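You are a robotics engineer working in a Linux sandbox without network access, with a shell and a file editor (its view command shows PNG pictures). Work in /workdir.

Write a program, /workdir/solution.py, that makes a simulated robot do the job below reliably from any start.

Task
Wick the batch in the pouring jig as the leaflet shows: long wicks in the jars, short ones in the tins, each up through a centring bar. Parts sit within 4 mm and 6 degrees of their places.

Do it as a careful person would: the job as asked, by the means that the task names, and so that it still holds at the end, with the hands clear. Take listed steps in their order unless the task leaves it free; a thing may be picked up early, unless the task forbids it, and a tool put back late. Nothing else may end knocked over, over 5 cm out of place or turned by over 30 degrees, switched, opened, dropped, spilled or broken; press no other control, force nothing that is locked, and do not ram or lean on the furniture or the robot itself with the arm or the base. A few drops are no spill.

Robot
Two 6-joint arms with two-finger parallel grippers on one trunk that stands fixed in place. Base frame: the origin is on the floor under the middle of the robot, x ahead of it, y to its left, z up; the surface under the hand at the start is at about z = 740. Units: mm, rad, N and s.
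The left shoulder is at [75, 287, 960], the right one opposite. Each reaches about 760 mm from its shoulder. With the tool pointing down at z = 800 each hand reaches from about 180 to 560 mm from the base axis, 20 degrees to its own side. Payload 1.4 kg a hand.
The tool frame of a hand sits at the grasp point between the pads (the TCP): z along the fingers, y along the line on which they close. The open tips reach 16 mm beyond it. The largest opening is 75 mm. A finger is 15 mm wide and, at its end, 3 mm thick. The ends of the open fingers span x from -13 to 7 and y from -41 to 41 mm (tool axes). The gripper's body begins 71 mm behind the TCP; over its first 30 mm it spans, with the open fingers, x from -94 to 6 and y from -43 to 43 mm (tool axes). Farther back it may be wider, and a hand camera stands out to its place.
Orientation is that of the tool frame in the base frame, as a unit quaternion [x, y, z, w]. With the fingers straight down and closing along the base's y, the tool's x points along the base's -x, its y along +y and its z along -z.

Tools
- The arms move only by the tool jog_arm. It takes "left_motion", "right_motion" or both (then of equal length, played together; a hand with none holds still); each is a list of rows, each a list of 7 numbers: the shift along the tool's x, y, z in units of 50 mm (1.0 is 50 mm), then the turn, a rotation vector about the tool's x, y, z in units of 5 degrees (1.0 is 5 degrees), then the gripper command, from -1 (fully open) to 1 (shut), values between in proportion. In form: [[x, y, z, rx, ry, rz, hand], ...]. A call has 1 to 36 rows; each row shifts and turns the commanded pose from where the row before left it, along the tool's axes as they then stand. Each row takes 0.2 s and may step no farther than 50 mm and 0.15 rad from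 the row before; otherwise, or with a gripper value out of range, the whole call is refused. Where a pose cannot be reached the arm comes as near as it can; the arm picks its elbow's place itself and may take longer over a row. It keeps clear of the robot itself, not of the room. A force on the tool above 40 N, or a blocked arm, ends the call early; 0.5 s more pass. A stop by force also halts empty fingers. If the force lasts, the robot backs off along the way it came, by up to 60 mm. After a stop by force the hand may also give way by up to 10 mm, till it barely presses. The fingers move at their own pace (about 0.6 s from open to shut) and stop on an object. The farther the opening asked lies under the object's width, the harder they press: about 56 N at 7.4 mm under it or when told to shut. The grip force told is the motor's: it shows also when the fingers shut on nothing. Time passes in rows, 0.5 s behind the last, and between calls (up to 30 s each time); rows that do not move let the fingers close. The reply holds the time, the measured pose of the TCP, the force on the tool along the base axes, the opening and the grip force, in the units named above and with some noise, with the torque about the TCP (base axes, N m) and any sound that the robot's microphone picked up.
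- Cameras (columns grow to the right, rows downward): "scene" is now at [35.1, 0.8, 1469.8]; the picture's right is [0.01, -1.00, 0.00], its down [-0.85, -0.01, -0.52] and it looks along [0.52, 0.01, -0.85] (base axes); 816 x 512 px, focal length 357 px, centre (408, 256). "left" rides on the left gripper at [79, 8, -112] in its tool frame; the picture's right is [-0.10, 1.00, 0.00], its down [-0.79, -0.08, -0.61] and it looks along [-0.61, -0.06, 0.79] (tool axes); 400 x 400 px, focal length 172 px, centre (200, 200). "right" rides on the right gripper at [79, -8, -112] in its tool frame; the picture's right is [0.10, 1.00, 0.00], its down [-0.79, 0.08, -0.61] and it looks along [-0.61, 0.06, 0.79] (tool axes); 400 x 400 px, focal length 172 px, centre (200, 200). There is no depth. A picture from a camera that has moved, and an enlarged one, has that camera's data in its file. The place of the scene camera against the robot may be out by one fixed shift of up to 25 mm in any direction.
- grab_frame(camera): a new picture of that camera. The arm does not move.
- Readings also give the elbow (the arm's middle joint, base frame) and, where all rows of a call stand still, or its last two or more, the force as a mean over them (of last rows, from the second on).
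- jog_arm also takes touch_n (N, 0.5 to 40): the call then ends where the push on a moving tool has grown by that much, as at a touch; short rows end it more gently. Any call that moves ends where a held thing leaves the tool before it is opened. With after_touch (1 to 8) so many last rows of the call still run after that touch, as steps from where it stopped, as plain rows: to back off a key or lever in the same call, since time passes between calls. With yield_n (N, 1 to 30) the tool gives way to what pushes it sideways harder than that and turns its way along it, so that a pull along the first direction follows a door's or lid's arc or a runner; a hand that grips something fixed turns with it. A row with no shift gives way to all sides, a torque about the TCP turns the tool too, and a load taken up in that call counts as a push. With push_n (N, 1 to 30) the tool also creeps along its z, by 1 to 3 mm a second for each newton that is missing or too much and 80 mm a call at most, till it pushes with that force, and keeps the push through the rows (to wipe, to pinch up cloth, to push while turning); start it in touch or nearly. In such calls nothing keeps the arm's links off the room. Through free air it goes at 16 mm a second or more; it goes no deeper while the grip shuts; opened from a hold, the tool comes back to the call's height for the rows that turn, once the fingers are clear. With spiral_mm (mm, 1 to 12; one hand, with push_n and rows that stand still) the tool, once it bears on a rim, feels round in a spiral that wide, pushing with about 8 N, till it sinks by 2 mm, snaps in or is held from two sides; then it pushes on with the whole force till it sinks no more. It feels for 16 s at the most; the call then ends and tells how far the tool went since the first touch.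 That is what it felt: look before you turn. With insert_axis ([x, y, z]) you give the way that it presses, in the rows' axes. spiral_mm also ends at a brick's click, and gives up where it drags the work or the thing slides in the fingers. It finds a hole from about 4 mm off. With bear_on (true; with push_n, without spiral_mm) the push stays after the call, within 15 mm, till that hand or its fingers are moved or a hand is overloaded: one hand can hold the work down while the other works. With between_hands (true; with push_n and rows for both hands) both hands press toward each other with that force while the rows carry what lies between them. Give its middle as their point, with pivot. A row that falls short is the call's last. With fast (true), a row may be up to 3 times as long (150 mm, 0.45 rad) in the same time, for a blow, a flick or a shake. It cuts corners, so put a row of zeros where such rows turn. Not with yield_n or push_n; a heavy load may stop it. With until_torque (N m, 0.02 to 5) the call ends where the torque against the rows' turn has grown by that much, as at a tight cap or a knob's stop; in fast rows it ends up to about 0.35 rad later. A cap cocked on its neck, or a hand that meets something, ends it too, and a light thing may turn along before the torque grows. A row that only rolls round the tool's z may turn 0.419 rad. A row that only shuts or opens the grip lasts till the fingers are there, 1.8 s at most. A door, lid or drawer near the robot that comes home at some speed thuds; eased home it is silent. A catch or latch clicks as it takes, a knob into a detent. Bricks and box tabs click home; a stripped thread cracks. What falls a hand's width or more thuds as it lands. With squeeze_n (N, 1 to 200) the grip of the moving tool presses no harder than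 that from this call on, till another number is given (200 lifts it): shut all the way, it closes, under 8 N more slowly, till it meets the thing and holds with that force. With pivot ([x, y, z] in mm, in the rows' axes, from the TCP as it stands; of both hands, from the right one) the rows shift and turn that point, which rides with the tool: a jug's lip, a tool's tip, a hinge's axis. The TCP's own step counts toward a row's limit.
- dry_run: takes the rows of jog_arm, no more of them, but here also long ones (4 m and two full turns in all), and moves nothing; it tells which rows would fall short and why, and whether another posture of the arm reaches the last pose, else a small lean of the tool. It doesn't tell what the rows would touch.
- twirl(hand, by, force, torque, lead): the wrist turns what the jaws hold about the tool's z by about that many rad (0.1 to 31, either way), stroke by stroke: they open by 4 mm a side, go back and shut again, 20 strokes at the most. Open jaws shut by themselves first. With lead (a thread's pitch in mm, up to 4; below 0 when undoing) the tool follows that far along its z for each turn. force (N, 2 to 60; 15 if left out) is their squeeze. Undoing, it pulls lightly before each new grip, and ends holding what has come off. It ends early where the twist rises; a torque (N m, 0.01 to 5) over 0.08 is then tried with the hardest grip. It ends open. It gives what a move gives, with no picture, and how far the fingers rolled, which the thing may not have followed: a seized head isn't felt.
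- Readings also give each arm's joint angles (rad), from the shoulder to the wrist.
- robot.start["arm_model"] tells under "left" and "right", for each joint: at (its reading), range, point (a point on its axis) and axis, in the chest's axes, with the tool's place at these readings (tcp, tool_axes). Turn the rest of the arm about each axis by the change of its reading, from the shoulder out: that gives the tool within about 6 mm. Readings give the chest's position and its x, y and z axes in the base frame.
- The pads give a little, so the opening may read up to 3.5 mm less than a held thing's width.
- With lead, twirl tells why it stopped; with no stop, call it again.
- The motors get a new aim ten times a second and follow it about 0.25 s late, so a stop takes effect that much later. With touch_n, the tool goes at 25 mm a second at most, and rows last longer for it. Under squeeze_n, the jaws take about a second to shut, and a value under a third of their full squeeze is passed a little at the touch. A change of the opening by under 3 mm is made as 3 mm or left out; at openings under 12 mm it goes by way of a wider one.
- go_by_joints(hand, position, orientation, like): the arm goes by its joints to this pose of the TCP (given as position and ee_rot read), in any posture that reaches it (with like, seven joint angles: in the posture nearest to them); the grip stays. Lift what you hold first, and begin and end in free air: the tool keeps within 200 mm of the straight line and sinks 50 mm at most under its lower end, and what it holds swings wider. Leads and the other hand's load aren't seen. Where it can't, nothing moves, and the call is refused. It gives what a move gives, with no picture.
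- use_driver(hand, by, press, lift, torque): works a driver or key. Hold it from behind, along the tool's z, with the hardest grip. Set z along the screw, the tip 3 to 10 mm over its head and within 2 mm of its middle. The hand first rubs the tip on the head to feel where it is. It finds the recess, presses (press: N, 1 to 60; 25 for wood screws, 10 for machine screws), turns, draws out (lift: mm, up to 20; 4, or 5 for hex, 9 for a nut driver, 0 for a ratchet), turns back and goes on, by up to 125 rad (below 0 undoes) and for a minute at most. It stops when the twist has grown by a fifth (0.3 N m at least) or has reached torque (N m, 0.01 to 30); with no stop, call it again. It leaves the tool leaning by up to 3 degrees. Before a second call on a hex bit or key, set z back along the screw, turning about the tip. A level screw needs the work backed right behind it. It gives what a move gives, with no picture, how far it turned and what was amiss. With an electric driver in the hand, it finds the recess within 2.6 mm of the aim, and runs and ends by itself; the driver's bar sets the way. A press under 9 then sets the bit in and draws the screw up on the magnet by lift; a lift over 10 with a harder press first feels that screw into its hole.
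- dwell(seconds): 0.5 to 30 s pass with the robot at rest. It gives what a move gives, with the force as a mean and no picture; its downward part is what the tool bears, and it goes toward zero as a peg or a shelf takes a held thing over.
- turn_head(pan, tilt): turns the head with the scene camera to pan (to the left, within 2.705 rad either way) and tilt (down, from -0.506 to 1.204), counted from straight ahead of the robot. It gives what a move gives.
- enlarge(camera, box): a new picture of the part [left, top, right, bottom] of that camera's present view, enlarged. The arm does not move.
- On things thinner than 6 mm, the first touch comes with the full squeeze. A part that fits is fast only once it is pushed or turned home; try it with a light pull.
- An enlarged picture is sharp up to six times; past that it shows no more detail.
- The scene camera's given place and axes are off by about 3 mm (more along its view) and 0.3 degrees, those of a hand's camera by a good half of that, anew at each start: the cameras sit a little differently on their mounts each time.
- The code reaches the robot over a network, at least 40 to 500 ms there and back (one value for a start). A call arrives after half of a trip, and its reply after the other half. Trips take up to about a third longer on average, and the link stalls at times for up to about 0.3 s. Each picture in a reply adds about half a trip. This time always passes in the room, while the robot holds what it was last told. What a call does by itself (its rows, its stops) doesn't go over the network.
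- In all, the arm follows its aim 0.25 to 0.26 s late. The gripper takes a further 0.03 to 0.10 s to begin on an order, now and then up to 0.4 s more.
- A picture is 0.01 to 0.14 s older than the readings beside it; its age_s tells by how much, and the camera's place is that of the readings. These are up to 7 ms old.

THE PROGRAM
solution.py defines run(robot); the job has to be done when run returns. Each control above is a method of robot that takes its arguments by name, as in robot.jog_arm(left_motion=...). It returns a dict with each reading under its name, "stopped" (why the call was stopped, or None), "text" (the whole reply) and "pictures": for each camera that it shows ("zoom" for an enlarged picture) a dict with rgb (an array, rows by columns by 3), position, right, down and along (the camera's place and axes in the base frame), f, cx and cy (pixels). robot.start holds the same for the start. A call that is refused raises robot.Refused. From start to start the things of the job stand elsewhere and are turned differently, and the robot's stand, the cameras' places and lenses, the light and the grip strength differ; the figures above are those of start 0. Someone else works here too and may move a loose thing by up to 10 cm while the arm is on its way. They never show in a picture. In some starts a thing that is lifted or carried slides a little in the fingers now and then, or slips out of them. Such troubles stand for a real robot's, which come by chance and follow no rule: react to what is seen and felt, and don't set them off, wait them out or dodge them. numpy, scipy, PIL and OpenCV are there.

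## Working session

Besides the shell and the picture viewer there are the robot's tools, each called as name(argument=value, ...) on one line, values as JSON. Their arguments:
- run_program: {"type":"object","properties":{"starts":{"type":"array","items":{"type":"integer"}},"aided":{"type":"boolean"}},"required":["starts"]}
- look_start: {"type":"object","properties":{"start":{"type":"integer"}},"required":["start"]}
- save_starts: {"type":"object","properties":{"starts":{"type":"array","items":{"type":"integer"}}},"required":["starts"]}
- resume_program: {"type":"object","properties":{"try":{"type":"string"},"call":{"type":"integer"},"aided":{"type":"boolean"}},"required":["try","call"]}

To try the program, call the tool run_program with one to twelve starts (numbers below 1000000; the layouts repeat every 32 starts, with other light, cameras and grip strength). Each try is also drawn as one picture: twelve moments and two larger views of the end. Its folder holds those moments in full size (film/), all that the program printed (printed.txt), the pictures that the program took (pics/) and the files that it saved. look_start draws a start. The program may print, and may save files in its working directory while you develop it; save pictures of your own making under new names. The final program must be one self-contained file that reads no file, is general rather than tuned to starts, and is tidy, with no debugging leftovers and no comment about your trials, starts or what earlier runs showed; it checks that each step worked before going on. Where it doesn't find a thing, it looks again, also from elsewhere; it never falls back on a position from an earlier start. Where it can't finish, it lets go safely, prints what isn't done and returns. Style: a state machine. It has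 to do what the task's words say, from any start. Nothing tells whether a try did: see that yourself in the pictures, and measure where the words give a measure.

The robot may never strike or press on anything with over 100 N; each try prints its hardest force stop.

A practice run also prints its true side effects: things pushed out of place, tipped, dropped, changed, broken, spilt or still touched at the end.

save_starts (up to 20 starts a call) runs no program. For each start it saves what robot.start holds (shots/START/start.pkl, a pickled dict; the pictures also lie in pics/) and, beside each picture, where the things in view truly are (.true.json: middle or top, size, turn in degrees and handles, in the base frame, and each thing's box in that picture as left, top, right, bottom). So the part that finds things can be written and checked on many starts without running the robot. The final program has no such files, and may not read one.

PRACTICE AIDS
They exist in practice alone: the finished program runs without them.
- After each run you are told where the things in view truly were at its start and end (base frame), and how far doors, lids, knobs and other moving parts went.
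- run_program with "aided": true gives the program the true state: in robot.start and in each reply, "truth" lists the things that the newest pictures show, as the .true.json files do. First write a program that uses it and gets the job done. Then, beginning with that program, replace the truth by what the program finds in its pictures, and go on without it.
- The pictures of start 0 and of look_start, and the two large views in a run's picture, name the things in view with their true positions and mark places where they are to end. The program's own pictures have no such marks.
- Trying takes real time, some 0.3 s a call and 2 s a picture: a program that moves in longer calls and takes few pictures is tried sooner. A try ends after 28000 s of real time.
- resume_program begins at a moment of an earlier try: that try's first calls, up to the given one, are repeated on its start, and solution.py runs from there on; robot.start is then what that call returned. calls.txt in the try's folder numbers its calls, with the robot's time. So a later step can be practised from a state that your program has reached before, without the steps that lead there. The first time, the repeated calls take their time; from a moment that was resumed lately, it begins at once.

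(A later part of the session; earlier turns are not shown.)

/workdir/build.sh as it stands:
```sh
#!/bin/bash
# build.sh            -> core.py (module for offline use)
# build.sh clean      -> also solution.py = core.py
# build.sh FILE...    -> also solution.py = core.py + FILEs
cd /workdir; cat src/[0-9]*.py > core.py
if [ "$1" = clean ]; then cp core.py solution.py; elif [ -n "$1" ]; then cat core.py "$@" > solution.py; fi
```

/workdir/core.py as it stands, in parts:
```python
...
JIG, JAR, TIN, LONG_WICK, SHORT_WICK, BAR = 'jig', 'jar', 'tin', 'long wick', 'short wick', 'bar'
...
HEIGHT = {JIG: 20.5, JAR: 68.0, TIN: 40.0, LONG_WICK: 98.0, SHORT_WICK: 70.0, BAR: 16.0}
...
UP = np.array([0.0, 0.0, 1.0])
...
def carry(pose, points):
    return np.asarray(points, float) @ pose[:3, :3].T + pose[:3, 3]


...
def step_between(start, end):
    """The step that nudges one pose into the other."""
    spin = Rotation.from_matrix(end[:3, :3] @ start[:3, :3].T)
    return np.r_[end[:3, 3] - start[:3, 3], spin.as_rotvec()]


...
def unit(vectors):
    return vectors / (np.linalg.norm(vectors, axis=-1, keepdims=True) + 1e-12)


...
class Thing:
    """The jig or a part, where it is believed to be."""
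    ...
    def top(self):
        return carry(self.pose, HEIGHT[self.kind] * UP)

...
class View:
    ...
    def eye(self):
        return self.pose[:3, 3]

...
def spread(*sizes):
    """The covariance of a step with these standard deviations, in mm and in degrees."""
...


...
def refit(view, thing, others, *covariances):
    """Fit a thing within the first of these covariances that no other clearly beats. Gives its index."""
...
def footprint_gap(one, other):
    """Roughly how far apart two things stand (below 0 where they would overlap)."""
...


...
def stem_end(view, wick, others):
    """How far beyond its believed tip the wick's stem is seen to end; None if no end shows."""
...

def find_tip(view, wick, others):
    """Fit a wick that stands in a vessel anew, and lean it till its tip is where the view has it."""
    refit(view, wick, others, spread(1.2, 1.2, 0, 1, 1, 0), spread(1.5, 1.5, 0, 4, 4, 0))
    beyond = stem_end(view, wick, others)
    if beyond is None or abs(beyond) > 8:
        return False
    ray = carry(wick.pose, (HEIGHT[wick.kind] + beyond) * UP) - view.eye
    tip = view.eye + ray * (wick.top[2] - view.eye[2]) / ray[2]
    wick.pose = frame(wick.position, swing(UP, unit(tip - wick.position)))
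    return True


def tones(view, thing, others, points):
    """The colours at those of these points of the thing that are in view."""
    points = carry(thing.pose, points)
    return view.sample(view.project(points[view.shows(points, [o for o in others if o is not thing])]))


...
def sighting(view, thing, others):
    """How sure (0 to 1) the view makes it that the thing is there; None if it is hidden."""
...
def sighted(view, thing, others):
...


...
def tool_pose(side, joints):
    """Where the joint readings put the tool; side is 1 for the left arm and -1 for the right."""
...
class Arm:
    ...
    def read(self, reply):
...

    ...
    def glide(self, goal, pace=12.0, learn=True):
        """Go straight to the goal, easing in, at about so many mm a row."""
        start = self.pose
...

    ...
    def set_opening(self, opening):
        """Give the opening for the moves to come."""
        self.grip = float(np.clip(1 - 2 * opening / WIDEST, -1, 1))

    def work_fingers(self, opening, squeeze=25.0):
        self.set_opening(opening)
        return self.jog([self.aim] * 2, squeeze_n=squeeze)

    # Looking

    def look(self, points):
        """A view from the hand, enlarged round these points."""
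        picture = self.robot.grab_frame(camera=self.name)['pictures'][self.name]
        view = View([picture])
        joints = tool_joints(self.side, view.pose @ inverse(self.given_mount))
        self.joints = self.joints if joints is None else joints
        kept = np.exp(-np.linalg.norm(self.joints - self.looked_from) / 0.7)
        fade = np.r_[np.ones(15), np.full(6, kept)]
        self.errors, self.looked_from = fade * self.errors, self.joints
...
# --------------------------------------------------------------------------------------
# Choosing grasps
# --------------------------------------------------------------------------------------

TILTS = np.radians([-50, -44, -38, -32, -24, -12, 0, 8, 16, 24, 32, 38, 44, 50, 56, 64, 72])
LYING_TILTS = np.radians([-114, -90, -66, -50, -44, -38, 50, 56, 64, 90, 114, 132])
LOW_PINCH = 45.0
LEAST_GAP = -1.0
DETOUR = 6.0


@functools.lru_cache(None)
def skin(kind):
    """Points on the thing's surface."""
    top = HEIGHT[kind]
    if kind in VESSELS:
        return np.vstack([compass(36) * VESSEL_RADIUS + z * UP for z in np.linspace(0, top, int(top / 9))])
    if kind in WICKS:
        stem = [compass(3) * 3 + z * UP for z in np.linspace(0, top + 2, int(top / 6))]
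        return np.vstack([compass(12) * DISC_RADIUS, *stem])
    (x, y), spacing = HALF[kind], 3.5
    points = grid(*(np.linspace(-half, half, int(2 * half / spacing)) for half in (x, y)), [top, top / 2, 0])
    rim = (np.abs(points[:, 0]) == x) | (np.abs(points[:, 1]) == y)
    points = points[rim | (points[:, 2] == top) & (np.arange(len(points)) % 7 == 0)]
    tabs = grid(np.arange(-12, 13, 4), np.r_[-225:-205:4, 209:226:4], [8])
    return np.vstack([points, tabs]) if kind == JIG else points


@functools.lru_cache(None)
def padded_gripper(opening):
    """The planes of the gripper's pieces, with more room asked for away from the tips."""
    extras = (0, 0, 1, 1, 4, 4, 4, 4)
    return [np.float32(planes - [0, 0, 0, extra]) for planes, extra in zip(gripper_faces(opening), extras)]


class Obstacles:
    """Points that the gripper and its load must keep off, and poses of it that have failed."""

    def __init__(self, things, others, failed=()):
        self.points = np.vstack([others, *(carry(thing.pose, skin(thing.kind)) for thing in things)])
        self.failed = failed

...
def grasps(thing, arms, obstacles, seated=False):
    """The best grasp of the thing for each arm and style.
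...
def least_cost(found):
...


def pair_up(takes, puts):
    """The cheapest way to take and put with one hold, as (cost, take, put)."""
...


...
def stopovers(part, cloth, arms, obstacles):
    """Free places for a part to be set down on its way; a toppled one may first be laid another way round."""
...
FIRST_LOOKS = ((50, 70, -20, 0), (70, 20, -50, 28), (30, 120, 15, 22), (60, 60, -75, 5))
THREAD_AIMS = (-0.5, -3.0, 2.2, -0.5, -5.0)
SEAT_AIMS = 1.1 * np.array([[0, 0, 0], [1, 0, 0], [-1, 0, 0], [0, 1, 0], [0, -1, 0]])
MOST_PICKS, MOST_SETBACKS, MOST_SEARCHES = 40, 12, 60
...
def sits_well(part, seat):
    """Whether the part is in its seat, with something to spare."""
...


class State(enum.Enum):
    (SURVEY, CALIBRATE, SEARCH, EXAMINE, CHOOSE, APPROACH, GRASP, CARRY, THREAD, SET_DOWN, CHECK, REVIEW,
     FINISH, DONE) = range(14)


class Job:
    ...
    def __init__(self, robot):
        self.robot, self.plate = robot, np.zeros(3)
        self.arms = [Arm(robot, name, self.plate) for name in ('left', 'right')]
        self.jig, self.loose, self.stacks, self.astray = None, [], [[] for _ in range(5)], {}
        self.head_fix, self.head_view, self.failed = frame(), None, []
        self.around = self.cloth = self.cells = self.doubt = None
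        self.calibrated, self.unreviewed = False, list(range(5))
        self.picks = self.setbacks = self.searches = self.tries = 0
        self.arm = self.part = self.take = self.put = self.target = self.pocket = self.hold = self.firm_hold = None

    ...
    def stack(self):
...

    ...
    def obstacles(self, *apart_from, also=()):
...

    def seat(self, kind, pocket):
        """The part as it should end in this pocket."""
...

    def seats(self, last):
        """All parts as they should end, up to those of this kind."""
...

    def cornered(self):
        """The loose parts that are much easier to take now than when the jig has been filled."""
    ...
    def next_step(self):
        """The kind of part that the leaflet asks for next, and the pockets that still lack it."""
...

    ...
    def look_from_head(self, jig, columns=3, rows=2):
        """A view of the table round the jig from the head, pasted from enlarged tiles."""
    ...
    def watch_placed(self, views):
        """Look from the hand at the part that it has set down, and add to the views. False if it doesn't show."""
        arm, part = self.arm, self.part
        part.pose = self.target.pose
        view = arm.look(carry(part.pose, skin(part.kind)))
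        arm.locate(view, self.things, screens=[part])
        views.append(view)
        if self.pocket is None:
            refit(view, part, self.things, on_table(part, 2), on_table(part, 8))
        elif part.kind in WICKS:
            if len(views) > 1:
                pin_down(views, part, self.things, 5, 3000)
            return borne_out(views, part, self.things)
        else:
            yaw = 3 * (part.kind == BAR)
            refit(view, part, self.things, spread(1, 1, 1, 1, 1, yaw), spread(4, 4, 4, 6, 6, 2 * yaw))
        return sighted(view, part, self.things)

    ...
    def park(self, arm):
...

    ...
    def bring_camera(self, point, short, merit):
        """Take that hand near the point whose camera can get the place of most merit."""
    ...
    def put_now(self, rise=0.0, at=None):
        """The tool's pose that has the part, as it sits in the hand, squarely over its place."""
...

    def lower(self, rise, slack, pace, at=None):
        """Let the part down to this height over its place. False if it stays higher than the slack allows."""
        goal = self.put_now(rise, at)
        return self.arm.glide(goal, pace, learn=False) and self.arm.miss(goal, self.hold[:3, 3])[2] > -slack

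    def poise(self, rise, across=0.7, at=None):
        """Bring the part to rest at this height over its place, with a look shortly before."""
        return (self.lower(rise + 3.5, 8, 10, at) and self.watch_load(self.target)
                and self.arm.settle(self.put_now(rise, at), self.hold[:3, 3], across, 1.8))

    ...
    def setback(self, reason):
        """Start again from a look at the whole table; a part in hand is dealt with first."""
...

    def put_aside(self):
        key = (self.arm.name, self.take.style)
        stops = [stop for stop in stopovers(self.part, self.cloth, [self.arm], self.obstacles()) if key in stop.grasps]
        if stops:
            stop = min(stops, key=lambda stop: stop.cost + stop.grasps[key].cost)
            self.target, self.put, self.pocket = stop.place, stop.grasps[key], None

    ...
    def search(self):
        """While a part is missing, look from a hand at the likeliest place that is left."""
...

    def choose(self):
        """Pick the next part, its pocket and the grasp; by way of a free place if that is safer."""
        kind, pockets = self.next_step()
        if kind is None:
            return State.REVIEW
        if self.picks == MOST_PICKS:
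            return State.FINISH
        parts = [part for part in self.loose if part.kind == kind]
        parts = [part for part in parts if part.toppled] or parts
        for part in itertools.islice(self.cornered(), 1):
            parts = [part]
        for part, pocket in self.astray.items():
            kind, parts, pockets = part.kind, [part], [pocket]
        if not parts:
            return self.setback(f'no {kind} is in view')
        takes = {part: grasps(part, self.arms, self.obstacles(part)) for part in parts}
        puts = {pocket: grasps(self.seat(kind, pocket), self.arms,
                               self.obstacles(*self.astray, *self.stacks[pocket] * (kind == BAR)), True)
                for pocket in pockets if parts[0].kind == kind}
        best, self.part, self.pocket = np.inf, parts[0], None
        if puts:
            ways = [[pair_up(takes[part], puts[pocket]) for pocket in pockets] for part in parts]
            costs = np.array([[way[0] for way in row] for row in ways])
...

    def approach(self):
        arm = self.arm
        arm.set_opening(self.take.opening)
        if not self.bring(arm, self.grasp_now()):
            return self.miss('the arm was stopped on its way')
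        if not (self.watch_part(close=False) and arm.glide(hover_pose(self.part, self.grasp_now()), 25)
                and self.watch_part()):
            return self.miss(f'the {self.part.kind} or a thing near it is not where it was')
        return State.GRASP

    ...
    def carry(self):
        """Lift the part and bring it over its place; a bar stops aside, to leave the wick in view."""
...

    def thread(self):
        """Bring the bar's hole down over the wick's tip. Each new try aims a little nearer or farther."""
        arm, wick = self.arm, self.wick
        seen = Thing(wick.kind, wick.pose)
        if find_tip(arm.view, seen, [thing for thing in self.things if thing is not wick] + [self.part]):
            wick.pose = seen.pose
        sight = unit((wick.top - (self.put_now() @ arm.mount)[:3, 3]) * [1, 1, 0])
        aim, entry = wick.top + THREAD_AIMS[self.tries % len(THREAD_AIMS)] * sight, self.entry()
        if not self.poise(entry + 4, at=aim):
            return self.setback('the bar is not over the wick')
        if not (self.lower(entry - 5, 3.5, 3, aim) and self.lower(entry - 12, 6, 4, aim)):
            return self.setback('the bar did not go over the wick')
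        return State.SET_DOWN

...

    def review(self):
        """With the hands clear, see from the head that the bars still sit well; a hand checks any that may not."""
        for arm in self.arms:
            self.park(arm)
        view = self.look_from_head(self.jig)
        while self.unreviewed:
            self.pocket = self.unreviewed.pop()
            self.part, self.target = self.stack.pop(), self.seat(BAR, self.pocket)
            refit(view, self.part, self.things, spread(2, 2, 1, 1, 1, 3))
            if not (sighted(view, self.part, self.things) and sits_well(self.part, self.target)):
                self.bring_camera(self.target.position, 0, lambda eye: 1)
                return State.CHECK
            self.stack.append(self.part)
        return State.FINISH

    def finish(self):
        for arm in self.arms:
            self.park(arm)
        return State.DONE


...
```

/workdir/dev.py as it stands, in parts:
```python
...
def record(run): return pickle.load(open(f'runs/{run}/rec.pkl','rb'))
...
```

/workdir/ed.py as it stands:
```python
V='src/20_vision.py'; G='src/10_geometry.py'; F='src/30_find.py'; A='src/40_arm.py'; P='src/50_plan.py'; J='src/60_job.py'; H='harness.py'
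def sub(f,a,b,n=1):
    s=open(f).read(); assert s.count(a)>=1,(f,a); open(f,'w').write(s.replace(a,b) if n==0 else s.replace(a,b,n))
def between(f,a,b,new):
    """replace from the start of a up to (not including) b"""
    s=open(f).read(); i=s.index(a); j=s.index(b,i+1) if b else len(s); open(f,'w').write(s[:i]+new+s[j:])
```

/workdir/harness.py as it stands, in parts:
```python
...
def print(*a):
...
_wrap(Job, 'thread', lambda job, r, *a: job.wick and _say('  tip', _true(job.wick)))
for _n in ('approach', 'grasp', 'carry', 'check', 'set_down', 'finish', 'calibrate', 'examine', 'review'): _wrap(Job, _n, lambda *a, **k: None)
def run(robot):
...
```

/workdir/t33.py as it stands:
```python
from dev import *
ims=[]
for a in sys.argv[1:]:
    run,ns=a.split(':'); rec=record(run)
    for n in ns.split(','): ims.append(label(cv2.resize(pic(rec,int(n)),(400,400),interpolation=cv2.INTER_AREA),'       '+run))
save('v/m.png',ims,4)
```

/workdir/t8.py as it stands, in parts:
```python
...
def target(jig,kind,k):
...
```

View /workdir/v/m.png

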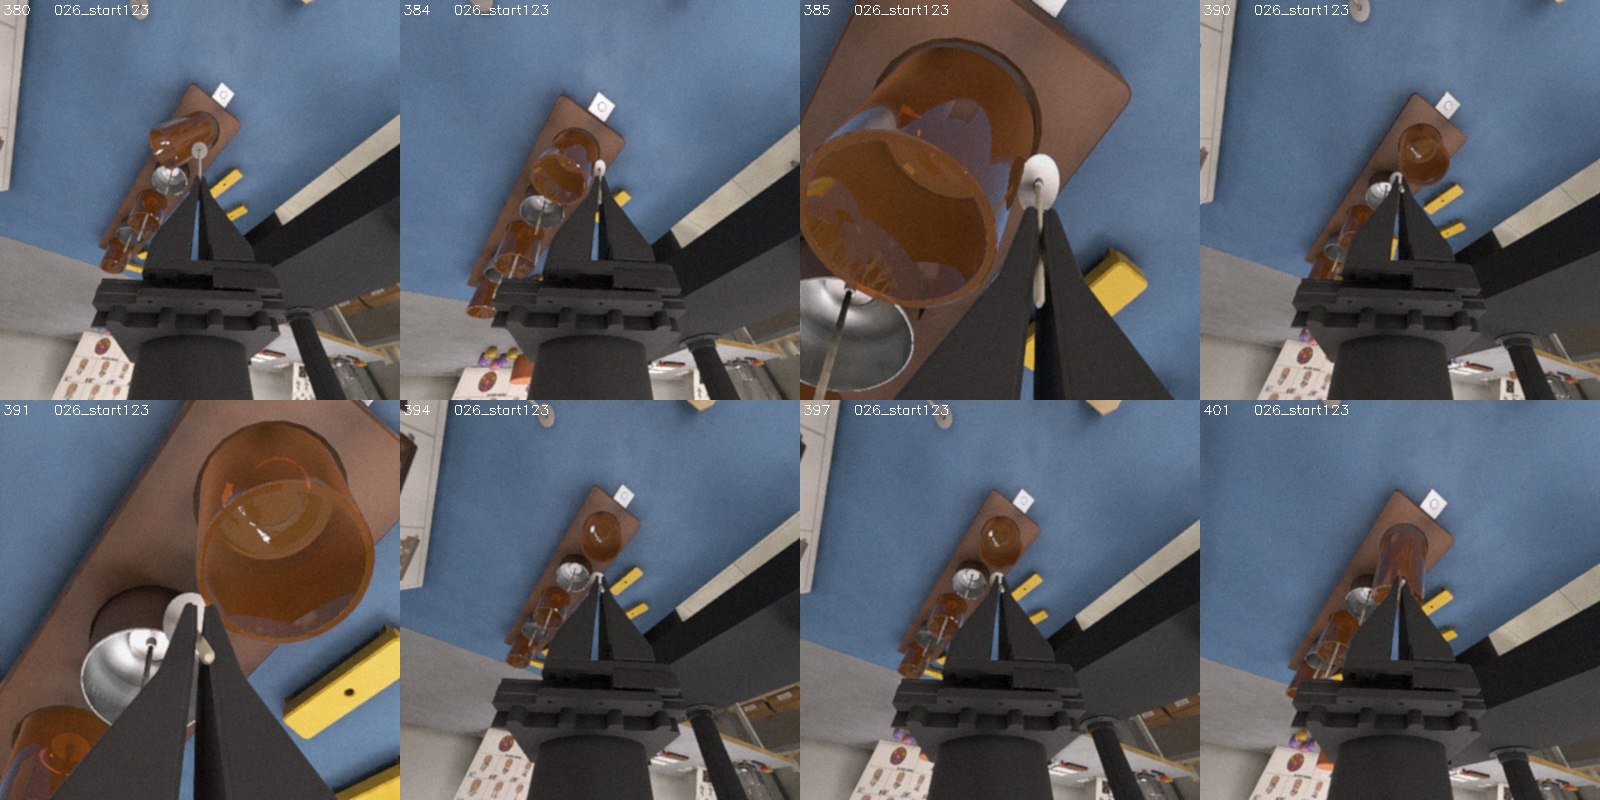

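```bash
cd /workdir && export OMP_NUM_THREADS=1 OPENBLAS_NUM_THREADS=1; cat > t75.py <<'E'
from dev import *
rec=record(sys.argv[1]); c=np.array(eval(sys.argv[3])); last=None
for k,(nm,kw,r) in enumerate(rec[1],1):
    if isinstance(r,str) or not r.get('truth') or not r['pictures']: continue
    for t in r['truth']:
        if t['name']==sys.argv[2] and np.hypot(*(np.array(t['centre'][:2])-c))<45:
            s=(tuple(t['centre']),t['tilt'])
            if s!=last: print(k,r['t'] if 't' in r else '',s,end=' | ')
            last=s
E
python3 t75.py 026_start123 'amber jar' '[385,-190]'; echo; sed -n 37,49p runs/026_start123/log.txt | cut -c1-200; cat inject.py;  python3 t33.py 026_start123:134,136,137,338,342,352,374,377
```

```text
127  ((383.0, -187.0, 840.0), 1) | 134  ((404.0, -176.0, 795.0), 44) | 384  ((390.0, -185.0, 792.0), 13) | 385  ((390.0, -185.0, 792.0), 12) | 390  ((385.0, -190.0, 787.0), 0) | 401  ((379.0, -176.0, 795.0), 27) | 418  ((380.0, -179.0, 794.0), 22) | 421  ((385.0, -190.0, 787.0), 0) | 447  ((385.0, -191.0, 787.0), 0) | 
#108 t=147 CHOOSE jar at [470.2 -51.3] -> 4 right tilt 0 az 135/105 open 74 gap 20/34
  #112 part True s=0.87 loc [-2.2  1.7 -0.1  0.3  0.6  0.1] |  true-est [ 0.5 -0.1  0. ] tilt 0/0.0
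  #115 part True s=0.85 loc [-0.1  0.2  0.3 -0.   0.2  0.1] |  true-est [ 0.4 -0.3  0. ] tilt 0/0.0
  #116 settle True n=0 from [ 0.2 -0.7 -1.7] to [ 0.2 -0.7 -1.7 -0.2  0.  -0.4]
  #119 part True s=0.95 loc [ 0.4 -0.2 -0.1 -0.2  0.1  0.2] |  true-est [ 0.2 -0.2  0. ] tilt 0/0.0
  #121 settle True n=2 from [ 0.7  0.7 -2.3] to [ 1.4 -0.2  0.2  0.1 -0.2  0.5]
  #125 load True s=0.88 loc [-0.1 -0.1 -0.8 -0.1 -0.   0.1] | hold [-0.9  0.7 58.9] axis [ -0.3  -0.6 -57.3] open 52.5 true-est [-0.6 -0.8 -0.3] tilt 0/0.5
  #128 load True s=0.87 loc [-1.4  1.8 -0.8  0.5  0.   0.1] | hold [-1.1  1.1 59.1] axis [ -0.2  -0.9 -57.3] open 52.5 true-est [ 0.9 -0.6  0.6] tilt 1/1.0
>>> #132 STAGED on jig 8
>>> #133 Setback: the jar has left the fingers
  #135 check False s=0.46 loc [ 0.2  0.2 -0.1  0.2  0.  -0. ] | off [ 1.  -0.1  0.1  0.2  1.   0. ] top [ 2.2 -0.3  0.1] true-est [17.4 14.2  8.4] tilt 44/1.0
  #138 check True s=0.56 loc [ 1.1  1.4  0.3  0.4 -0.1  0.1] | off [ 0.  -0.2  0.3  0.1  0.4 -0. ] top [ 0.5 -0.3  0.3] true-est [18.7 14.3  8.2] tilt 44/0.4
#138 t=185 CHOOSE jar at [493.9  94.7] -> 0 left tilt 0 az -120/-120 open 74 gap 23/27

# ---------------- development only: staged mishaps, to exercise the recoveries ----------------
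class _I: plan = None; rng = None
def _plan(job):
    if _I.plan is None:
        seed = int(abs(job.robot.start['left_position'][0]) * 10 + abs(job.robot.start['right_position'][1]) * 1000)
        _I.rng = np.random.default_rng(seed); r = _I.rng
        _I.plan = dict(topple={JAR: int(r.integers(3))}, aside={(SHORT_WICK, LONG_WICK)[r.integers(2)]: int(r.integers(2))})
        if r.random() < 0.6: _I.plan['jig'] = _I.plan.pop('topple'); _I.plan['topple'] = {}
        else: _I.plan['jig'] = {}
        extra = (None, None, TIN, SHORT_WICK, LONG_WICK)[r.integers(5)]
        if extra: _I.plan['topple'][extra] = int(r.integers(2))
        print('PLAN', _I.plan)
    return _I.plan
def _due(job, what):
    p = _plan(job)[what]; k = job.part.kind
    if k not in p: return False
    p[k] -= 1
    return p[k] == -1
_carry0, _set0 = Job.carry, Job.set_down
def _carry(job):
    if job.tries == 0 and not job.part.toppled and _due(job, 'topple'):
        arm, part = job.arm, job.part; up = shifted(arm.pose, 25 * UP); obs = job.obstacles(); ways = []
        angle = np.radians({JAR: 60, TIN: 80}.get(part.kind, 60)); load = faces(carry(job.hold, skin(part.kind)))
        for axis in compass(12):
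            for lift in (0, 25, 50):
                g = nudge(shifted(up, lift * UP), np.r_[0, 0, 0, angle * axis])
                if arm.leeway(g) > 0.05 and arm.leeway(nudge(up, np.r_[0, 0, 0, angle / 2 * axis])) > 0.05:
                    gap = min(obs.gap(nudge(shifted(up, lift * UP), np.r_[0, 0, 0, s * angle * axis]), 75, load) for s in (0.5, 1))
                    if gap > 4: ways.append((min(gap, 25) - lift / 2 + 5 * _I.rng.random(), lift, g))
        if ways:
            _, lift, g = max(ways, key=lambda w: w[0]); top = shifted(up, lift * UP)
            arm.glide(top, 10); arm.glide(g, 20); arm.work_fingers(job.take.opening); arm.glide(shifted(g, 50 * UP), 20); arm.glide(shifted(top, 50 * UP), 20)
            print('STAGED drop', part.kind, lift)
            return job.setback('staged')
        _I.plan['topple'][part.kind] = 0
    return _carry0(job)
def _set(job):
    global SEAT_AIMS
    if job.pocket is not None and _due(job, 'jig'):
        off = _I.rng.uniform(6, 30); way = job.jig.pose[:3, :3] @ compass(12)[_I.rng.choice([0, 1, 4, 5, 6, 7, 10, 11])]
        g = shifted(job.put_now(job.entry() + 30), off * way)
        if job.arm.leeway(g) > 0.03:
            job.arm.glide(shifted(job.arm.pose, (g[2, 3] - job.arm.pose[2, 3]) * UP), 10); job.arm.glide(g, 10); job.arm.work_fingers(job.take.opening); job.arm.glide(shifted(g, 30 * UP), 20)
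            print('STAGED on jig', round(off))
            return job.setback('staged')
    if job.pocket is not None and _due(job, 'aside'):
        keep = job.target; job.target = Thing(keep.kind, shifted(keep.pose, 5.5 * compass(12)[_I.rng.integers(12)])); print('STAGED aside', job.part.kind)
        try: return _set0(job)
        finally: job.target = keep if job.pocket is not None else job.target
    return _set0(job)
Job.carry, Job.set_down = _carry, _set
```

View /workdir/v/m.png

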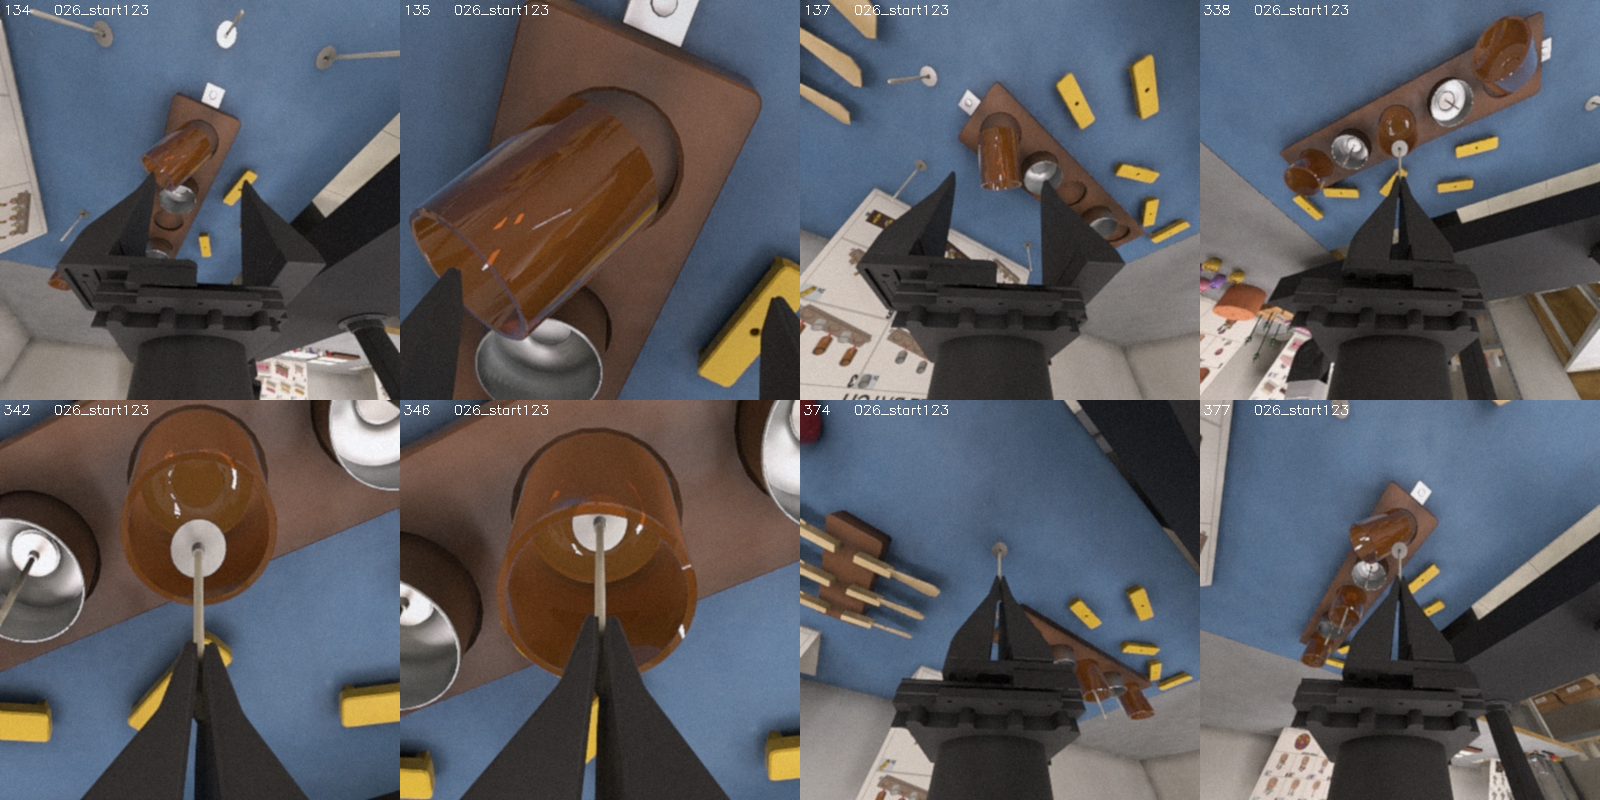

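```bash
cd /workdir && export OMP_NUM_THREADS=1 OPENBLAS_NUM_THREADS=1; cat > t76.py <<'E'
import glob,re,numpy as np,collections
R=collections.defaultdict(list)
for f in sorted(glob.glob('runs/02[0-6]*/log.txt')):
    kind=None
    for l in open(f):
        m=re.search(r'CHOOSE (\w+(?: wick)?) at .* -> (\S+)',l)
        if m: kind=m[1]; pocket=m[2]
        m=re.search(r'#(\d+) check (\w+) s=([\d.]+|None).*true-est \[(.*?)\] tilt (\d+)/([\d.]+)',l)
        if m and kind in('jar','tin','bar') and m[3]!='None':
            e=np.array(m[4].split(),float); good=np.linalg.norm(e)<4 and abs(int(m[5])-float(m[6]))<6
            R[kind,good].append((float(m[3]),f[5:-8],int(m[1])))
for k,v in sorted(R.items()):
    v.sort(); print(k,len(v),np.percentile([x[0] for x in v],[0,1,5,25,50,75,100]))
    print('   ',v[:8] if k[1] else v[-8:])
E
python3 t76.py
```

```text
('bar', False) 41 [0.85  0.858 0.89  0.99  1.    1.    1.   ]
    [(1.0, '024_start108', 723), (1.0, '024_start113', 754), (1.0, '024_start113', 833), (1.0, '024_start113', 870), (1.0, '024_start113', 873), (1.0, '026_start113', 824), (1.0, '026_start113', 896), (1.0, '026_start113', 971)]
('bar', True) 332 [0.84 0.85 0.89 0.95 0.99 1.   1.  ]
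    [(0.84, '020_start72', 511), (0.84, '023_start97', 777), (0.85, '020_start66', 563), (0.85, '026_start122', 833), (0.85, '026_start126', 642), (0.86, '021_start86', 672), (0.86, '021_start93', 735), (0.86, '022_start58', 565)]
('jar', np.False_) 42 [0.17   0.1782 0.2305 0.285  0.455  0.8525 0.98  ]
    [(0.89, '024_start113', 180), (0.89, '026_start113', 198), (0.9, '022_start49', 212), (0.91, '026_start113', 137), (0.92, '021_start81', 132), (0.92, '024_start113', 223), (0.94, '024_start113', 121), (0.98, '026_start113', 236)]
('jar', True) 195 [0.67   0.6988 0.8    0.87   0.91   0.94   0.99  ]
    [(0.67, '023_start105', 364), (0.68, '026_start111', 211), (0.7, '026_start119', 198), (0.74, '020_start90', 227), (0.74, '024_start115', 166), (0.74, '026_start111', 283), (0.77, '022_start51', 171), (0.78, '021_start92', 186)]
('tin', np.False_) 10 [0.83   0.8327 0.8435 0.9025 0.93   0.94   0.97  ]
    [(0.9, '026_start113', 109), (0.91, '020_start81', 104), (0.92, '024_start113', 62), (0.94, '020_start81', 74), (0.94, '021_start81', 103), (0.94, '024_start113', 93), (0.96, '022_start49', 115), (0.97, '026_start113', 76)]
('tin', True) 134 [0.73   0.7333 0.81   0.86   0.9    0.94   1.    ]
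    [(0.73, '022_start56', 104), (0.73, '023_start101', 104), (0.74, '024_start111', 109), (0.78, '020_start65', 115), (0.79, '023_start97', 107), (0.79, '024_start114', 77), (0.81, '021_start83', 102), (0.81, '021_start92', 113)]
```

```bash
cd /workdir && export OMP_NUM_THREADS=1 OPENBLAS_NUM_THREADS=1; python3 - <<'E'
import glob,re,numpy as np
L=[]
for f in sorted(glob.glob('runs/02[0-6]*/log.txt')):
    for l in open(f):
        m=re.search(r'#(\d+) glide \[(.*?)\]',l)
        if m:
            e=np.array(m[2].split(),float); L.append((round(float(np.hypot(*e[:2])),1),f[5:-8],int(m[1])))
L.sort(); print(len(L),np.percentile([x[0] for x in L],[50,90,99,99.7])); print(L[-25:])
E
python3 - <<'E'
from ed import *
sub(J,'''    (SURVEY, CALIBRATE, SEARCH, EXAMINE, CHOOSE, APPROACH, GRASP, CARRY, THREAD, SET_DOWN, CHECK, REVIEW,
     FINISH, DONE) = range(14)''','''    (SURVEY, CALIBRATE, SEARCH, EXAMINE, CHOOSE, APPROACH, GRASP, CARRY, THREAD, SET_DOWN, CHECK, REVIEW,
     RECHECK, FINISH, DONE) = range(15)''')
sub(J,"self.calibrated, self.unreviewed = False, list(range(5))","self.calibrated, self.reviewed, self.suspect = False, False, []")
sub(J,'''            refit(view, part, self.things, spread(1, 1, 1, 1, 1, yaw), spread(4, 4, 4, 6, 6, 2 * yaw))
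        return sighted(view, part, self.things)''','''            refit(view, part, self.things, spread(1, 1, 1, 1, 1, yaw), spread(4, 4, 4, 6, 6, 2 * yaw))
        return (sighting(view, part, self.things) or 0.0) > 0.7''')
between(J,"    def lower(self","    def poise",'''    def lower(self, rise, slack, pace, at=None):
        """Let the part down to this height over its place. False if it stays too high or is pushed aside."""
        goal = self.put_now(rise, at)
        if not self.arm.glide(goal, pace, learn=False):
            return False
        miss = self.arm.miss(goal, self.hold[:3, 3])
        return miss[2] > -slack and np.hypot(*miss[:2]) < 12

''')
sub(J,'''    def put_aside(self):
        key''','''    def put_aside(self):
        """Make for a free place, so that what the part would not go onto can be looked at."""
        self.setbacks += 1
        self.suspect += [self.pocket] * bool(self.stack)
        key''')
sub(J,'''        kind, pockets = self.next_step()
        if kind is None:
            return State.REVIEW
        if self.picks == MOST_PICKS:
            return State.FINISH
''','''        kind, pockets = self.next_step()
        if self.suspect:
            return State.RECHECK
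        if kind is None and not self.reviewed:
            return State.REVIEW
        if kind is None or self.picks == MOST_PICKS or self.setbacks >= MOST_SETBACKS:
            return State.FINISH
''')
between(J,"    def thread(self","        if not self.poise(entry + 4, at=aim)",'''    def thread(self):
        """Bring the bar's hole down over the wick's tip.

        The tip is sought anew, and a find far from where it was checked to be is trusted on every other try only.
        Each new try also aims a little nearer or farther.
        """
        arm, wick = self.arm, self.wick
        tip = find_tip(arm.view, wick, [thing for thing in self.things if thing is not wick] + [self.part])
        if tip is None or np.linalg.norm(tip - wick.top) > (12 if self.tries % 2 else 2.8):
            tip = wick.top
        sight = unit((tip - (self.put_now() @ arm.mount)[:3, 3]) * [1, 1, 0])
        aim, entry = tip + THREAD_AIMS[self.tries % len(THREAD_AIMS)] * sight, self.entry()
''')
between(F,"def find_tip","def tones",'''def find_tip(view, wick, others):
    """Where the view has the tip of a wick that stands in a vessel; None if it doesn't show."""
    seen = Thing(wick.kind, wick.pose)
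    refit(view, seen, others, spread(1.2, 1.2, 0, 1, 1, 0), spread(1.5, 1.5, 0, 4, 4, 0))
    beyond = stem_end(view, seen, others)
    if beyond is None or abs(beyond) > 8:
        return None
    ray = carry(seen.pose, (HEIGHT[seen.kind] + beyond) * UP) - view.eye
    return view.eye + ray * (seen.top[2] - view.eye[2]) / ray[2]


''')
sub(J,"THREAD_AIMS = (-0.5, -3.0, 2.2, -0.5, -5.0)","THREAD_AIMS = (-0.5, -0.5, -3.0, 2.2, 2.2, -3.0)")
between(J,"    def review(self","    def finish",'''    def review(self):
        """With the hands clear, see from the head that the bars still sit well."""
        for arm in self.arms:
            self.park(arm)
        view, self.reviewed = self.look_from_head(self.jig), True
        for pocket, (_, _, bar) in enumerate(self.stacks):
            refit(view, bar, self.things, spread(2, 2, 1, 1, 1, 3))
            if not (sighted(view, bar, self.things) and sits_well(bar, self.seat(BAR, pocket))):
                self.suspect.append(pocket)
        return State.CHOOSE

    def recheck(self):
        """Bring a hand's camera to the topmost part of a pocket that is in doubt."""
        self.pocket = self.suspect.pop()
        self.part = self.stack.pop()
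        self.target = self.seat(self.part.kind, self.pocket)
        self.bring_camera(self.target.position, 0, lambda eye: 1)
        return State.CHECK

''')
sub(H,"'examine', 'review')","'examine', 'review', 'recheck')")
E
./build.sh; cat t70.py; python3 t70.py 026_start124:190; grep -n "CHOOSE\|>>>\|TOPPLED" runs/026_start124/log.txt | cut -c1-200 | head -20
```

```text
3387 [1.1    2.5    5.7    7.1684]
[(6.2, '026_start125', 1672), (6.3, '020_start73', 245), (6.3, '022_start51', 191), (6.3, '022_start58', 208), (6.5, '024_start112', 220), (6.5, '026_start111', 234), (6.5, '026_start111', 270), (6.6, '020_start73', 333), (6.6, '023_start107', 238), (6.7, '026_start119', 528), (6.8, '023_start106', 362), (6.9, '024_start116', 109), (6.9, '026_start119', 219), (7.0, '023_start101', 215), (7.2, '024_start115', 152), (7.4, '026_start126', 169), (7.5, '020_start73', 273), (7.5, '026_start127', 237), (7.7, '023_start106', 255), (7.8, '024_start115', 185), (8.1, '023_start96', 63), (8.8, '023_start103', 253), (13.7, '026_start119', 406), (18.8, '020_start66', 625), (28.0, '026_start123', 383)]
from dev import *
import core
for a in sys.argv[1:]:
    run,n=a.split(':'); rec=record(run); job,R,_=snapshot(rec,int(n),'choose')
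    p=next(p for p in job.loose if p.toppled or p in job.astray); print(a,p.kind,p.position,p.middle,np.degrees(lean(p.pose)),np.degrees(p.bearing))
    core.LEAST_GAP=-30
    G=grasps(p,job.arms,job.obstacles(p))
    for k,g in sorted(G.items(),key=lambda e:e[1].cost)[:8]: print('  ',k[0],round(np.degrees(g.style.tilt)),g.style[1:],round(np.degrees(g.azimuth)),'cost %.1f gap %.1f'%(g.cost,g.gap),g.opening)
    core.LEAST_GAP=-1
    t0=time.time(); s=job.choose(); print('  ->',s,job.pocket,job.target.position,job.take and (job.take.arm.name,np.degrees(job.take.style.tilt).round(),job.take.style[1:],round(job.take.gap,1),round(job.put.gap,1)),round(time.time()-t0,1))
026_start124:190 jar [604.31  50.67 767.  ] [587.66  80.31 767.  ] 90.0 119.31988471285754
   left -50 (False, 14) 299 cost 82.3 gap -3.1 65
   left -44 (False, 14) 299 cost 148.8 gap -6.7 65
   left -66 (False, 0) 299 cost 184.0 gap -8.4 65
   left -50 (False, 0) 299 cost 214.2 gap -9.6 74
   left -38 (False, 14) 299 cost 221.0 gap -9.8 65
   left -50 (False, 34.0) 299 cost 233.3 gap -10.3 65
   left -38 (False, 0) 299 cost 246.8 gap -10.8 65
   left -44 (False, 0) 299 cost 257.2 gap -11.2 65
10:#46 t=70 CHOOSE tin at [ 472.9 -170.6] -> 3 right tilt 0 az -15/90 open 74 gap 15/6
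16:>>> #59 PLAN {'topple': {'jar': 1, 'short wick': 1}, 'aside': {'long wick': 1}, 'jig': {}}
24:#79 t=116 CHOOSE tin at [ 477.9 -260.8] -> 1 right tilt 16 az -45/-45 open 74 gap 9/5
37:#112 t=164 CHOOSE jar at [533.  -79.8] -> 4 right tilt 0 az -90/-75 open 74 gap 50/16
40:>>> #119 Setback: the jar or a thing near it is not where it was
42:#126 t=182 CHOOSE jar at [ 508.2 -151.8] -> 4 right tilt 0 az -75/-75 open 74 gap 28/16
55:#160 t=232 CHOOSE jar at [498.8  21.2] -> 2 right tilt -12 az -75/-60 open 74 gap 22/20
61:>>> #178 STAGED drop jar 0
62:>>> #179 Setback: the jar has left the fingers
64:#190 TOPPLED jar [587.7  80.3 767. ] 119.31988471285754 true-est [-0.5 -0.7  0. ] tilt 90/90.0
65:>>> #190 Setback: no hand can take the jar
67:#201 TOPPLED jar [587.8  80.  767. ] 118.31425852222651 true-est [-0.6 -0.4  0. ] tilt 90/90.0
68:>>> #201 Setback: no hand can take the jar
70:#212 TOPPLED jar [587.7  79.9 767. ] 118.2819670465014 true-est [-0.5 -0.3  0. ] tilt 90/90.0
71:>>> #212 Setback: no hand can take the jar
73:#223 TOPPLED jar [587.6  80.9 767. ] 118.22679128070337 true-est [-0.5 -1.3  0. ] tilt 90/90.0
74:>>> #223 Setback: no hand can take the jar
76:#234 TOPPLED jar [587.7  80.1 767. ] 118.22033368647428 true-est [-0.6 -0.5  0. ] tilt 90/90.0
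77:>>> #234 Setback: no hand can take the jar
79:#245 TOPPLED jar [587.5  80.8 767. ] -61.78018677417311 true-est [-0.4 -1.2  0. ] tilt 90/90.0Traceback (most recent call last):
  File "/workdir/t70.py", line 10, in <module>
    t0=time.time(); s=job.choose(); print('  ->',s,job.pocket,job.target.position,job.take and (job.take.arm.name,np.degrees(job.take.style.tilt).round(),job.take.style[1:],round(job.take.gap,1),round(job.put.gap,1)),round(time.time()-t0,1))
                      ~~~~~~~~~~^^
  File "/workdir/core.py", line 1889, in choose
    if self.suspect:
       ^^^^^^^^^^^^
AttributeError: 'Job' object has no attribute 'suspect'
```

```bash
cd /workdir && export OMP_NUM_THREADS=1 OPENBLAS_NUM_THREADS=1; grep -A6 -B6 "#625 glide" runs/020_start66/log.txt | cut -c1-200; echo; grep -A4 -B4 "#406 glide" runs/026_start119/log.txt | cut -c1-200
python3 - <<'E'
from ed import *
between(J,"    def choose(self","    def approach",'''    def choose(self):
        """Settle which part comes next, where it goes and how it is held."""
        kind, pockets = self.next_step()
        if self.suspect:
            return State.RECHECK
        if kind is None and not self.reviewed:
            return State.REVIEW
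        if kind is None or self.picks == MOST_PICKS or self.setbacks >= MOST_SETBACKS:
            return State.FINISH
        if not any(self.plan(parts, places) for parts, places in self.candidates(kind, pockets) if parts):
            return self.setback(f'no {kind} is in view that a hand can take')
        self.arm, self.picks = self.take.arm, self.picks + 1
        return State.APPROACH

''')
sub(J,'''    # Looking

    def turn_head''','''    # Choosing

    def candidates(self, kind, pockets):
        """Lots of parts with the pockets open to them, the most pressing first; last, parts that may be in the way."""
        if self.astray:
            part, pocket = next(iter(self.astray.items()))
            parts, pockets = [part], [pocket]
        else:
            parts = [part for part in self.loose if part.kind == kind]
            yield from (([part], pockets * (part.kind == kind)) for part in self.cornered())
            yield [part for part in parts if part.toppled], pockets
        yield parts, pockets
        gaps = {other: min((footprint_gap(other, part) for part in parts), default=np.inf)
                for other in self.loose if other not in parts}
        yield from (([other], []) for other in sorted(gaps, key=gaps.get) if gaps[other] < 60)

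    def plan(self, parts, pockets):
        """Pick one of these parts, its pocket and the grasp; by way of a free place if that is safer."""
        kind = parts[0].kind
        takes = {part: grasps(part, self.arms, self.obstacles(part)) for part in parts}
        puts = {pocket: grasps(self.seat(kind, pocket), self.arms,
                               self.obstacles(*self.astray, *self.stacks[pocket] * (kind == BAR)), True)
                for pocket in pockets}
        best, self.part, self.pocket = np.inf, parts[0], None
        if puts:
            ways = [[pair_up(takes[part], puts[pocket]) for pocket in pockets] for part in parts]
            costs = np.array([[way[0] for way in row] for row in ways])
            row, column = min(zip(*linear_sum_assignment(np.minimum(costs, 30))),
                              key=lambda cell: (costs[cell], least_cost(takes[parts[cell[0]]])))
            self.part, self.pocket, self.target = parts[row], pockets[column], self.seat(kind, pockets[column])
            best, self.take, self.put = ways[row][column]
        onward = puts.get(self.pocket)
        if best > DETOUR + least_cost(takes[self.part]) + (least_cost(onward) if onward else 0):
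            later = self.obstacles(self.part, also=[] if onward else self.seats(kind))
            for stop in stopovers(self.part, self.cloth, self.arms, later):
                cost, take, put = pair_up(takes[self.part], stop.grasps)
                cost += stop.cost + (pair_up(stop.upright, onward)[0] if onward else least_cost(stop.upright))
                if cost < best:
                    best, self.take, self.put, self.target, self.pocket = cost, take, put, stop.place, None
        return np.isfinite(best)

    # Looking

    def turn_head''')
s=open('dev.py').read()
s+='''_snapshot3=snapshot
def snapshot(rec,n,what=None):
    job,R,w=_snapshot3(rec,n,what)
    if 'suspect' not in job.__dict__: job.suspect=[]; job.reviewed=False
    return job,R,w
'''
open('dev.py','w').write(s)
E
./build.sh; python3 t70.py 026_start124:190 | tail -1; python3 - <<'E'
from dev import *
rec=record('026_start124'); job,R,_=snapshot(rec,190,'choose'); job.choose(); print(job.part.kind,job.part.position)
job.loose.remove(job.part); job.stack.append(Thing(job.part.kind,job.target.pose)); t0=time.time(); print(job.choose(),job.part.kind,job.part.position,job.pocket,job.target.position,job.take and job.take[2:],time.time()-t0)
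E
```

```text
  #606 part True s=1.0 loc [-1.6  1.4  2.  -0.2  0.   0.1] |  true-est [-0.6  0.7  0. ] tilt 0/0.0 yaw -0.4
  #609 part True s=1.0 loc [-1.7  0.3  0.5  0.1 -0.4 -0.1] |  true-est [0.1 0.2 0. ] tilt 0/0.0 yaw 0.0
  #611 settle True n=1 from [-1.7 -2.  -5.8] to [-1.3 -0.2 -1.1 -0.1  0.3 -0.3]
  #614 part True s=0.81 loc [-0.9  0.7  0.6 -0.2 -0.5 -0. ] |  true-est [ 2.4 -3.2  0. ] tilt 0/0.0 yaw -0.4
  #620 settle True n=6 from [ 1.  -3.1 -3.4] to [ 0.6  0.4  0.9 -0.2 -1.1  0.3]
  #624 load True s=0.92 loc [ 0.9 -0.6 -0.8  0.1  0.1 -0.1] | hold [ 8.   0.1 18.4] axis [-35.   -0.8 -45.4] open 19.8 fits 0.92/0.96 true-est [ 1.  -1.7 -0.9] tilt 0/0.4 yaw -0.2
  #625 glide [-16.2  -9.6   1.4  -0.   -0.4  -0.1] F [-4.2 -0.4 -0.5]
  #629 load True s=0.85 loc [ 0.2 -1.6 -1.9 -0.4 -0.   0.3] | hold [ 8.  -0.  18.4] axis [-35.2  -0.9 -45.2] open 19.8 fits 0.85/0.87 true-est [ 0.2  0.3 -0. ] tilt 2/1.6 yaw 0.4
  #632 load True s=0.92 loc [-1.3  1.4 -0.  -0.   0.   0.3] | hold [ 8.1  0.  18.4] axis [-35.3  -0.9 -45.2] open 19.8 fits 0.92/0.92 true-est [-0.   1.   0.4] tilt 1/0.7 yaw 0.4
  #639 settle True n=7 from [-2.2  1.1  3. ] to [-0.3 -0.5 -1.1 -1.   0.2  0.4]
  #640 glide [-0.6 -1.1 -0.5 -0.3  0.2  0.1] F [ 0.3  1.  -0.3]
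  #641 glide [-0.9 -1.8  1.3 -0.1  0.1  0. ] F [-0.3  0.3  1.3]
  tip (True, array([ 1.2, -0.3, -0. ])) true-est [-1.  -0.1  0.3] tilt 1/1.0

  #397 part True s=1.0 loc [-0.4  2.   1.4  0.3  0.   0.2] |  true-est [-0.1 -0.3  0. ] tilt 0/0.0
  #398 settle True n=1 from [-0.4  1.8  2.9] to [-0.1  0.8 -0.8  0.2 -0.  -0. ]
  #402 load True s=0.88 loc [ 0.6  0.5 -0.9  0.   0.   0.1] | hold [-0.1  0.5 87.9] axis [  0.1  -0.3 -57.3] open 1.6 true-est [-0.   0.4 -0.7] tilt 0/0.2
  #405 load True s=0.88 loc [ 2.8 -3.3 -0.1  0.3 -0.2  0.1] | hold [-0.1  0.3 87.9] axis [  0.1  -0.3 -57.3] open 1.6 true-est [-0.1 -0.3  0. ] tilt 4/3.5
  #406 glide [-12.2  -6.3 -11.3  -1.7   2.5  -0. ] F [ 2.8  2.8 -0.2]
  #408 load True s=0.88 loc [ 0.6 -0.7 -0.3  0.1  0.3 -0.1] | hold [-0.2  0.2 87.9] axis [  0.2  -0.2 -57.3] open 1.6 true-est [-0.8 -0.  -0.1] tilt 3/3.2
  #410 settle True n=2 from [-12.6  -7.4  -7.6] to [ 0.2  1.2  1.6 -0.1 -0.3  0. ]
  #411 glide [ 0.4  1.1  0.7  0.3 -0.1  0.2] F [2.7 3.1 1.6]
  #413 load True s=0.0 loc [-1.6  1.3  0.6  0.2  0.4  0.2] | hold [-0.2  0.2 87.9] axis [  0.2  -0.2 -57.3] open 1.6 true-est [-3.3  1.2  1.1] tilt 0/0.4
  -> State.APPROACH 0 [391.12  96.18 752.5 ] ('left', np.float64(32.0), (False, 0), np.float32(14.4), np.float32(31.5)) 4.3
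jar [628.72 153.52 740.  ]
State.APPROACH jar [604.31  50.67 767.  ] 2 [391.46 -63.82 752.5 ] (np.float64(5.224117504929206), Style(tilt=np.float64(-0.6632251157578453), by_ends=False, slide=0), 74, np.float64(14.311866829626751)) 10.84258222579956
```

```bash
cd /workdir && export OMP_NUM_THREADS=1 OPENBLAS_NUM_THREADS=1; cat > t77.py <<'E'
from dev import *
import gc
np.set_printoptions(precision=3,suppress=True,linewidth=200)
out=[]
for run in sorted(glob.glob(sys.argv[1])):
    run=run.split('/')[1]
    if not os.path.exists(f'runs/{run}/rec.pkl'): continue
    rec=record(run); S=rec[2]
    for k,(n,w,b) in enumerate(S):
        if w!='carry' or n>1000: continue
        try:
            L=[s for s in S[k+1:k+3] if s[1]=='watch_load']
            if len(L)<2: continue
            job,R,_=snapshot(rec,L[1][0],'watch_load')
        except Exception as e: continue
        a=job.arm; d=a.aim-a.joints; s=step_between(tool_pose(a.side,a.joints),tool_pose(a.side,a.aim))
        out.append((np.abs(d).max(),run,L[1][0],job.part.kind,d,s[:3].round(1)))
    del rec; gc.collect()
out.sort(key=lambda o:o[0]); print(len(out),np.percentile([o[0] for o in out],[50,90,97,99]))
for o in out[-14:]: print(o[1:])
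E
python3 t77.py 'runs/02[1-6]*'
```

```text
962 [0.015 0.025 0.034 0.053]
('023_start106', 252, 'jar', array([ 0.005, -0.015,  0.007, -0.043,  0.001, -0.007]), array([ 3.1, -5.4, 11.3]))
('024_start110', 563, 'bar', array([ 0.005,  0.03 , -0.043,  0.022,  0.003,  0.008]), array([-0.9, -2.3, -3.7]))
('022_start61', 368, 'long wick', array([ 0.001,  0.036, -0.049,  0.029,  0.004,  0.001]), array([ 0.6,  0.5, -5.7]))
('026_start113', 722, 'long wick', array([-0.004,  0.033, -0.053,  0.031,  0.006,  0.006]), array([ 1.8,  2.9, -3.7]))
('024_start112', 534, 'bar', array([ 0.006,  0.006, -0.005,  0.053,  0.002, -0.   ]), array([-11.1,   5.9,  -0.6]))
('026_start119', 403, 'long wick', array([ 0.004,  0.012, -0.01 ,  0.056, -0.002, -0.005]), array([-10.3,  -4.9,  -5.6]))
('026_start111', 874, 'long wick', array([ 0.003,  0.03 , -0.04 ,  0.056, -0.008,  0.005]), array([-7.3, -0.9, -5.6]))
('022_start49', 468, 'long wick', array([-0.005,  0.039, -0.059,  0.057,  0.003, -0.001]), array([-3.4,  3.5, -5.8]))
('022_start37', 422, 'bar', array([-0.004, -0.001,  0.016,  0.062,  0.001,  0.008]), array([-13.6,  11.3,  -2.3]))
('022_start49', 743, 'bar', array([ 0.007,  0.037, -0.071,  0.033,  0.012,  0.008]), array([ 2.3, -3. ,  0.4]))
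('021_start74', 453, 'bar', array([ 0.007, -0.005,  0.01 ,  0.09 ,  0.004,  0.007]), array([-18.3, -14.8,   0.3]))
('021_start92', 452, 'bar', array([ 0.006,  0.008, -0.001,  0.091, -0.007,  0.007]), array([-19.4, -11.3,  -0.3]))
('021_start74', 501, 'bar', array([-0.005,  0.018, -0.037,  0.121, -0.008,  0.005]), array([-17.4, -13.8,   4.4]))
('021_start74', 374, 'long wick', array([ 0.004, -0.002,  0.019,  0.14 , -0.008,  0.007]), array([-26.3, -21.9, -11.8]))
```

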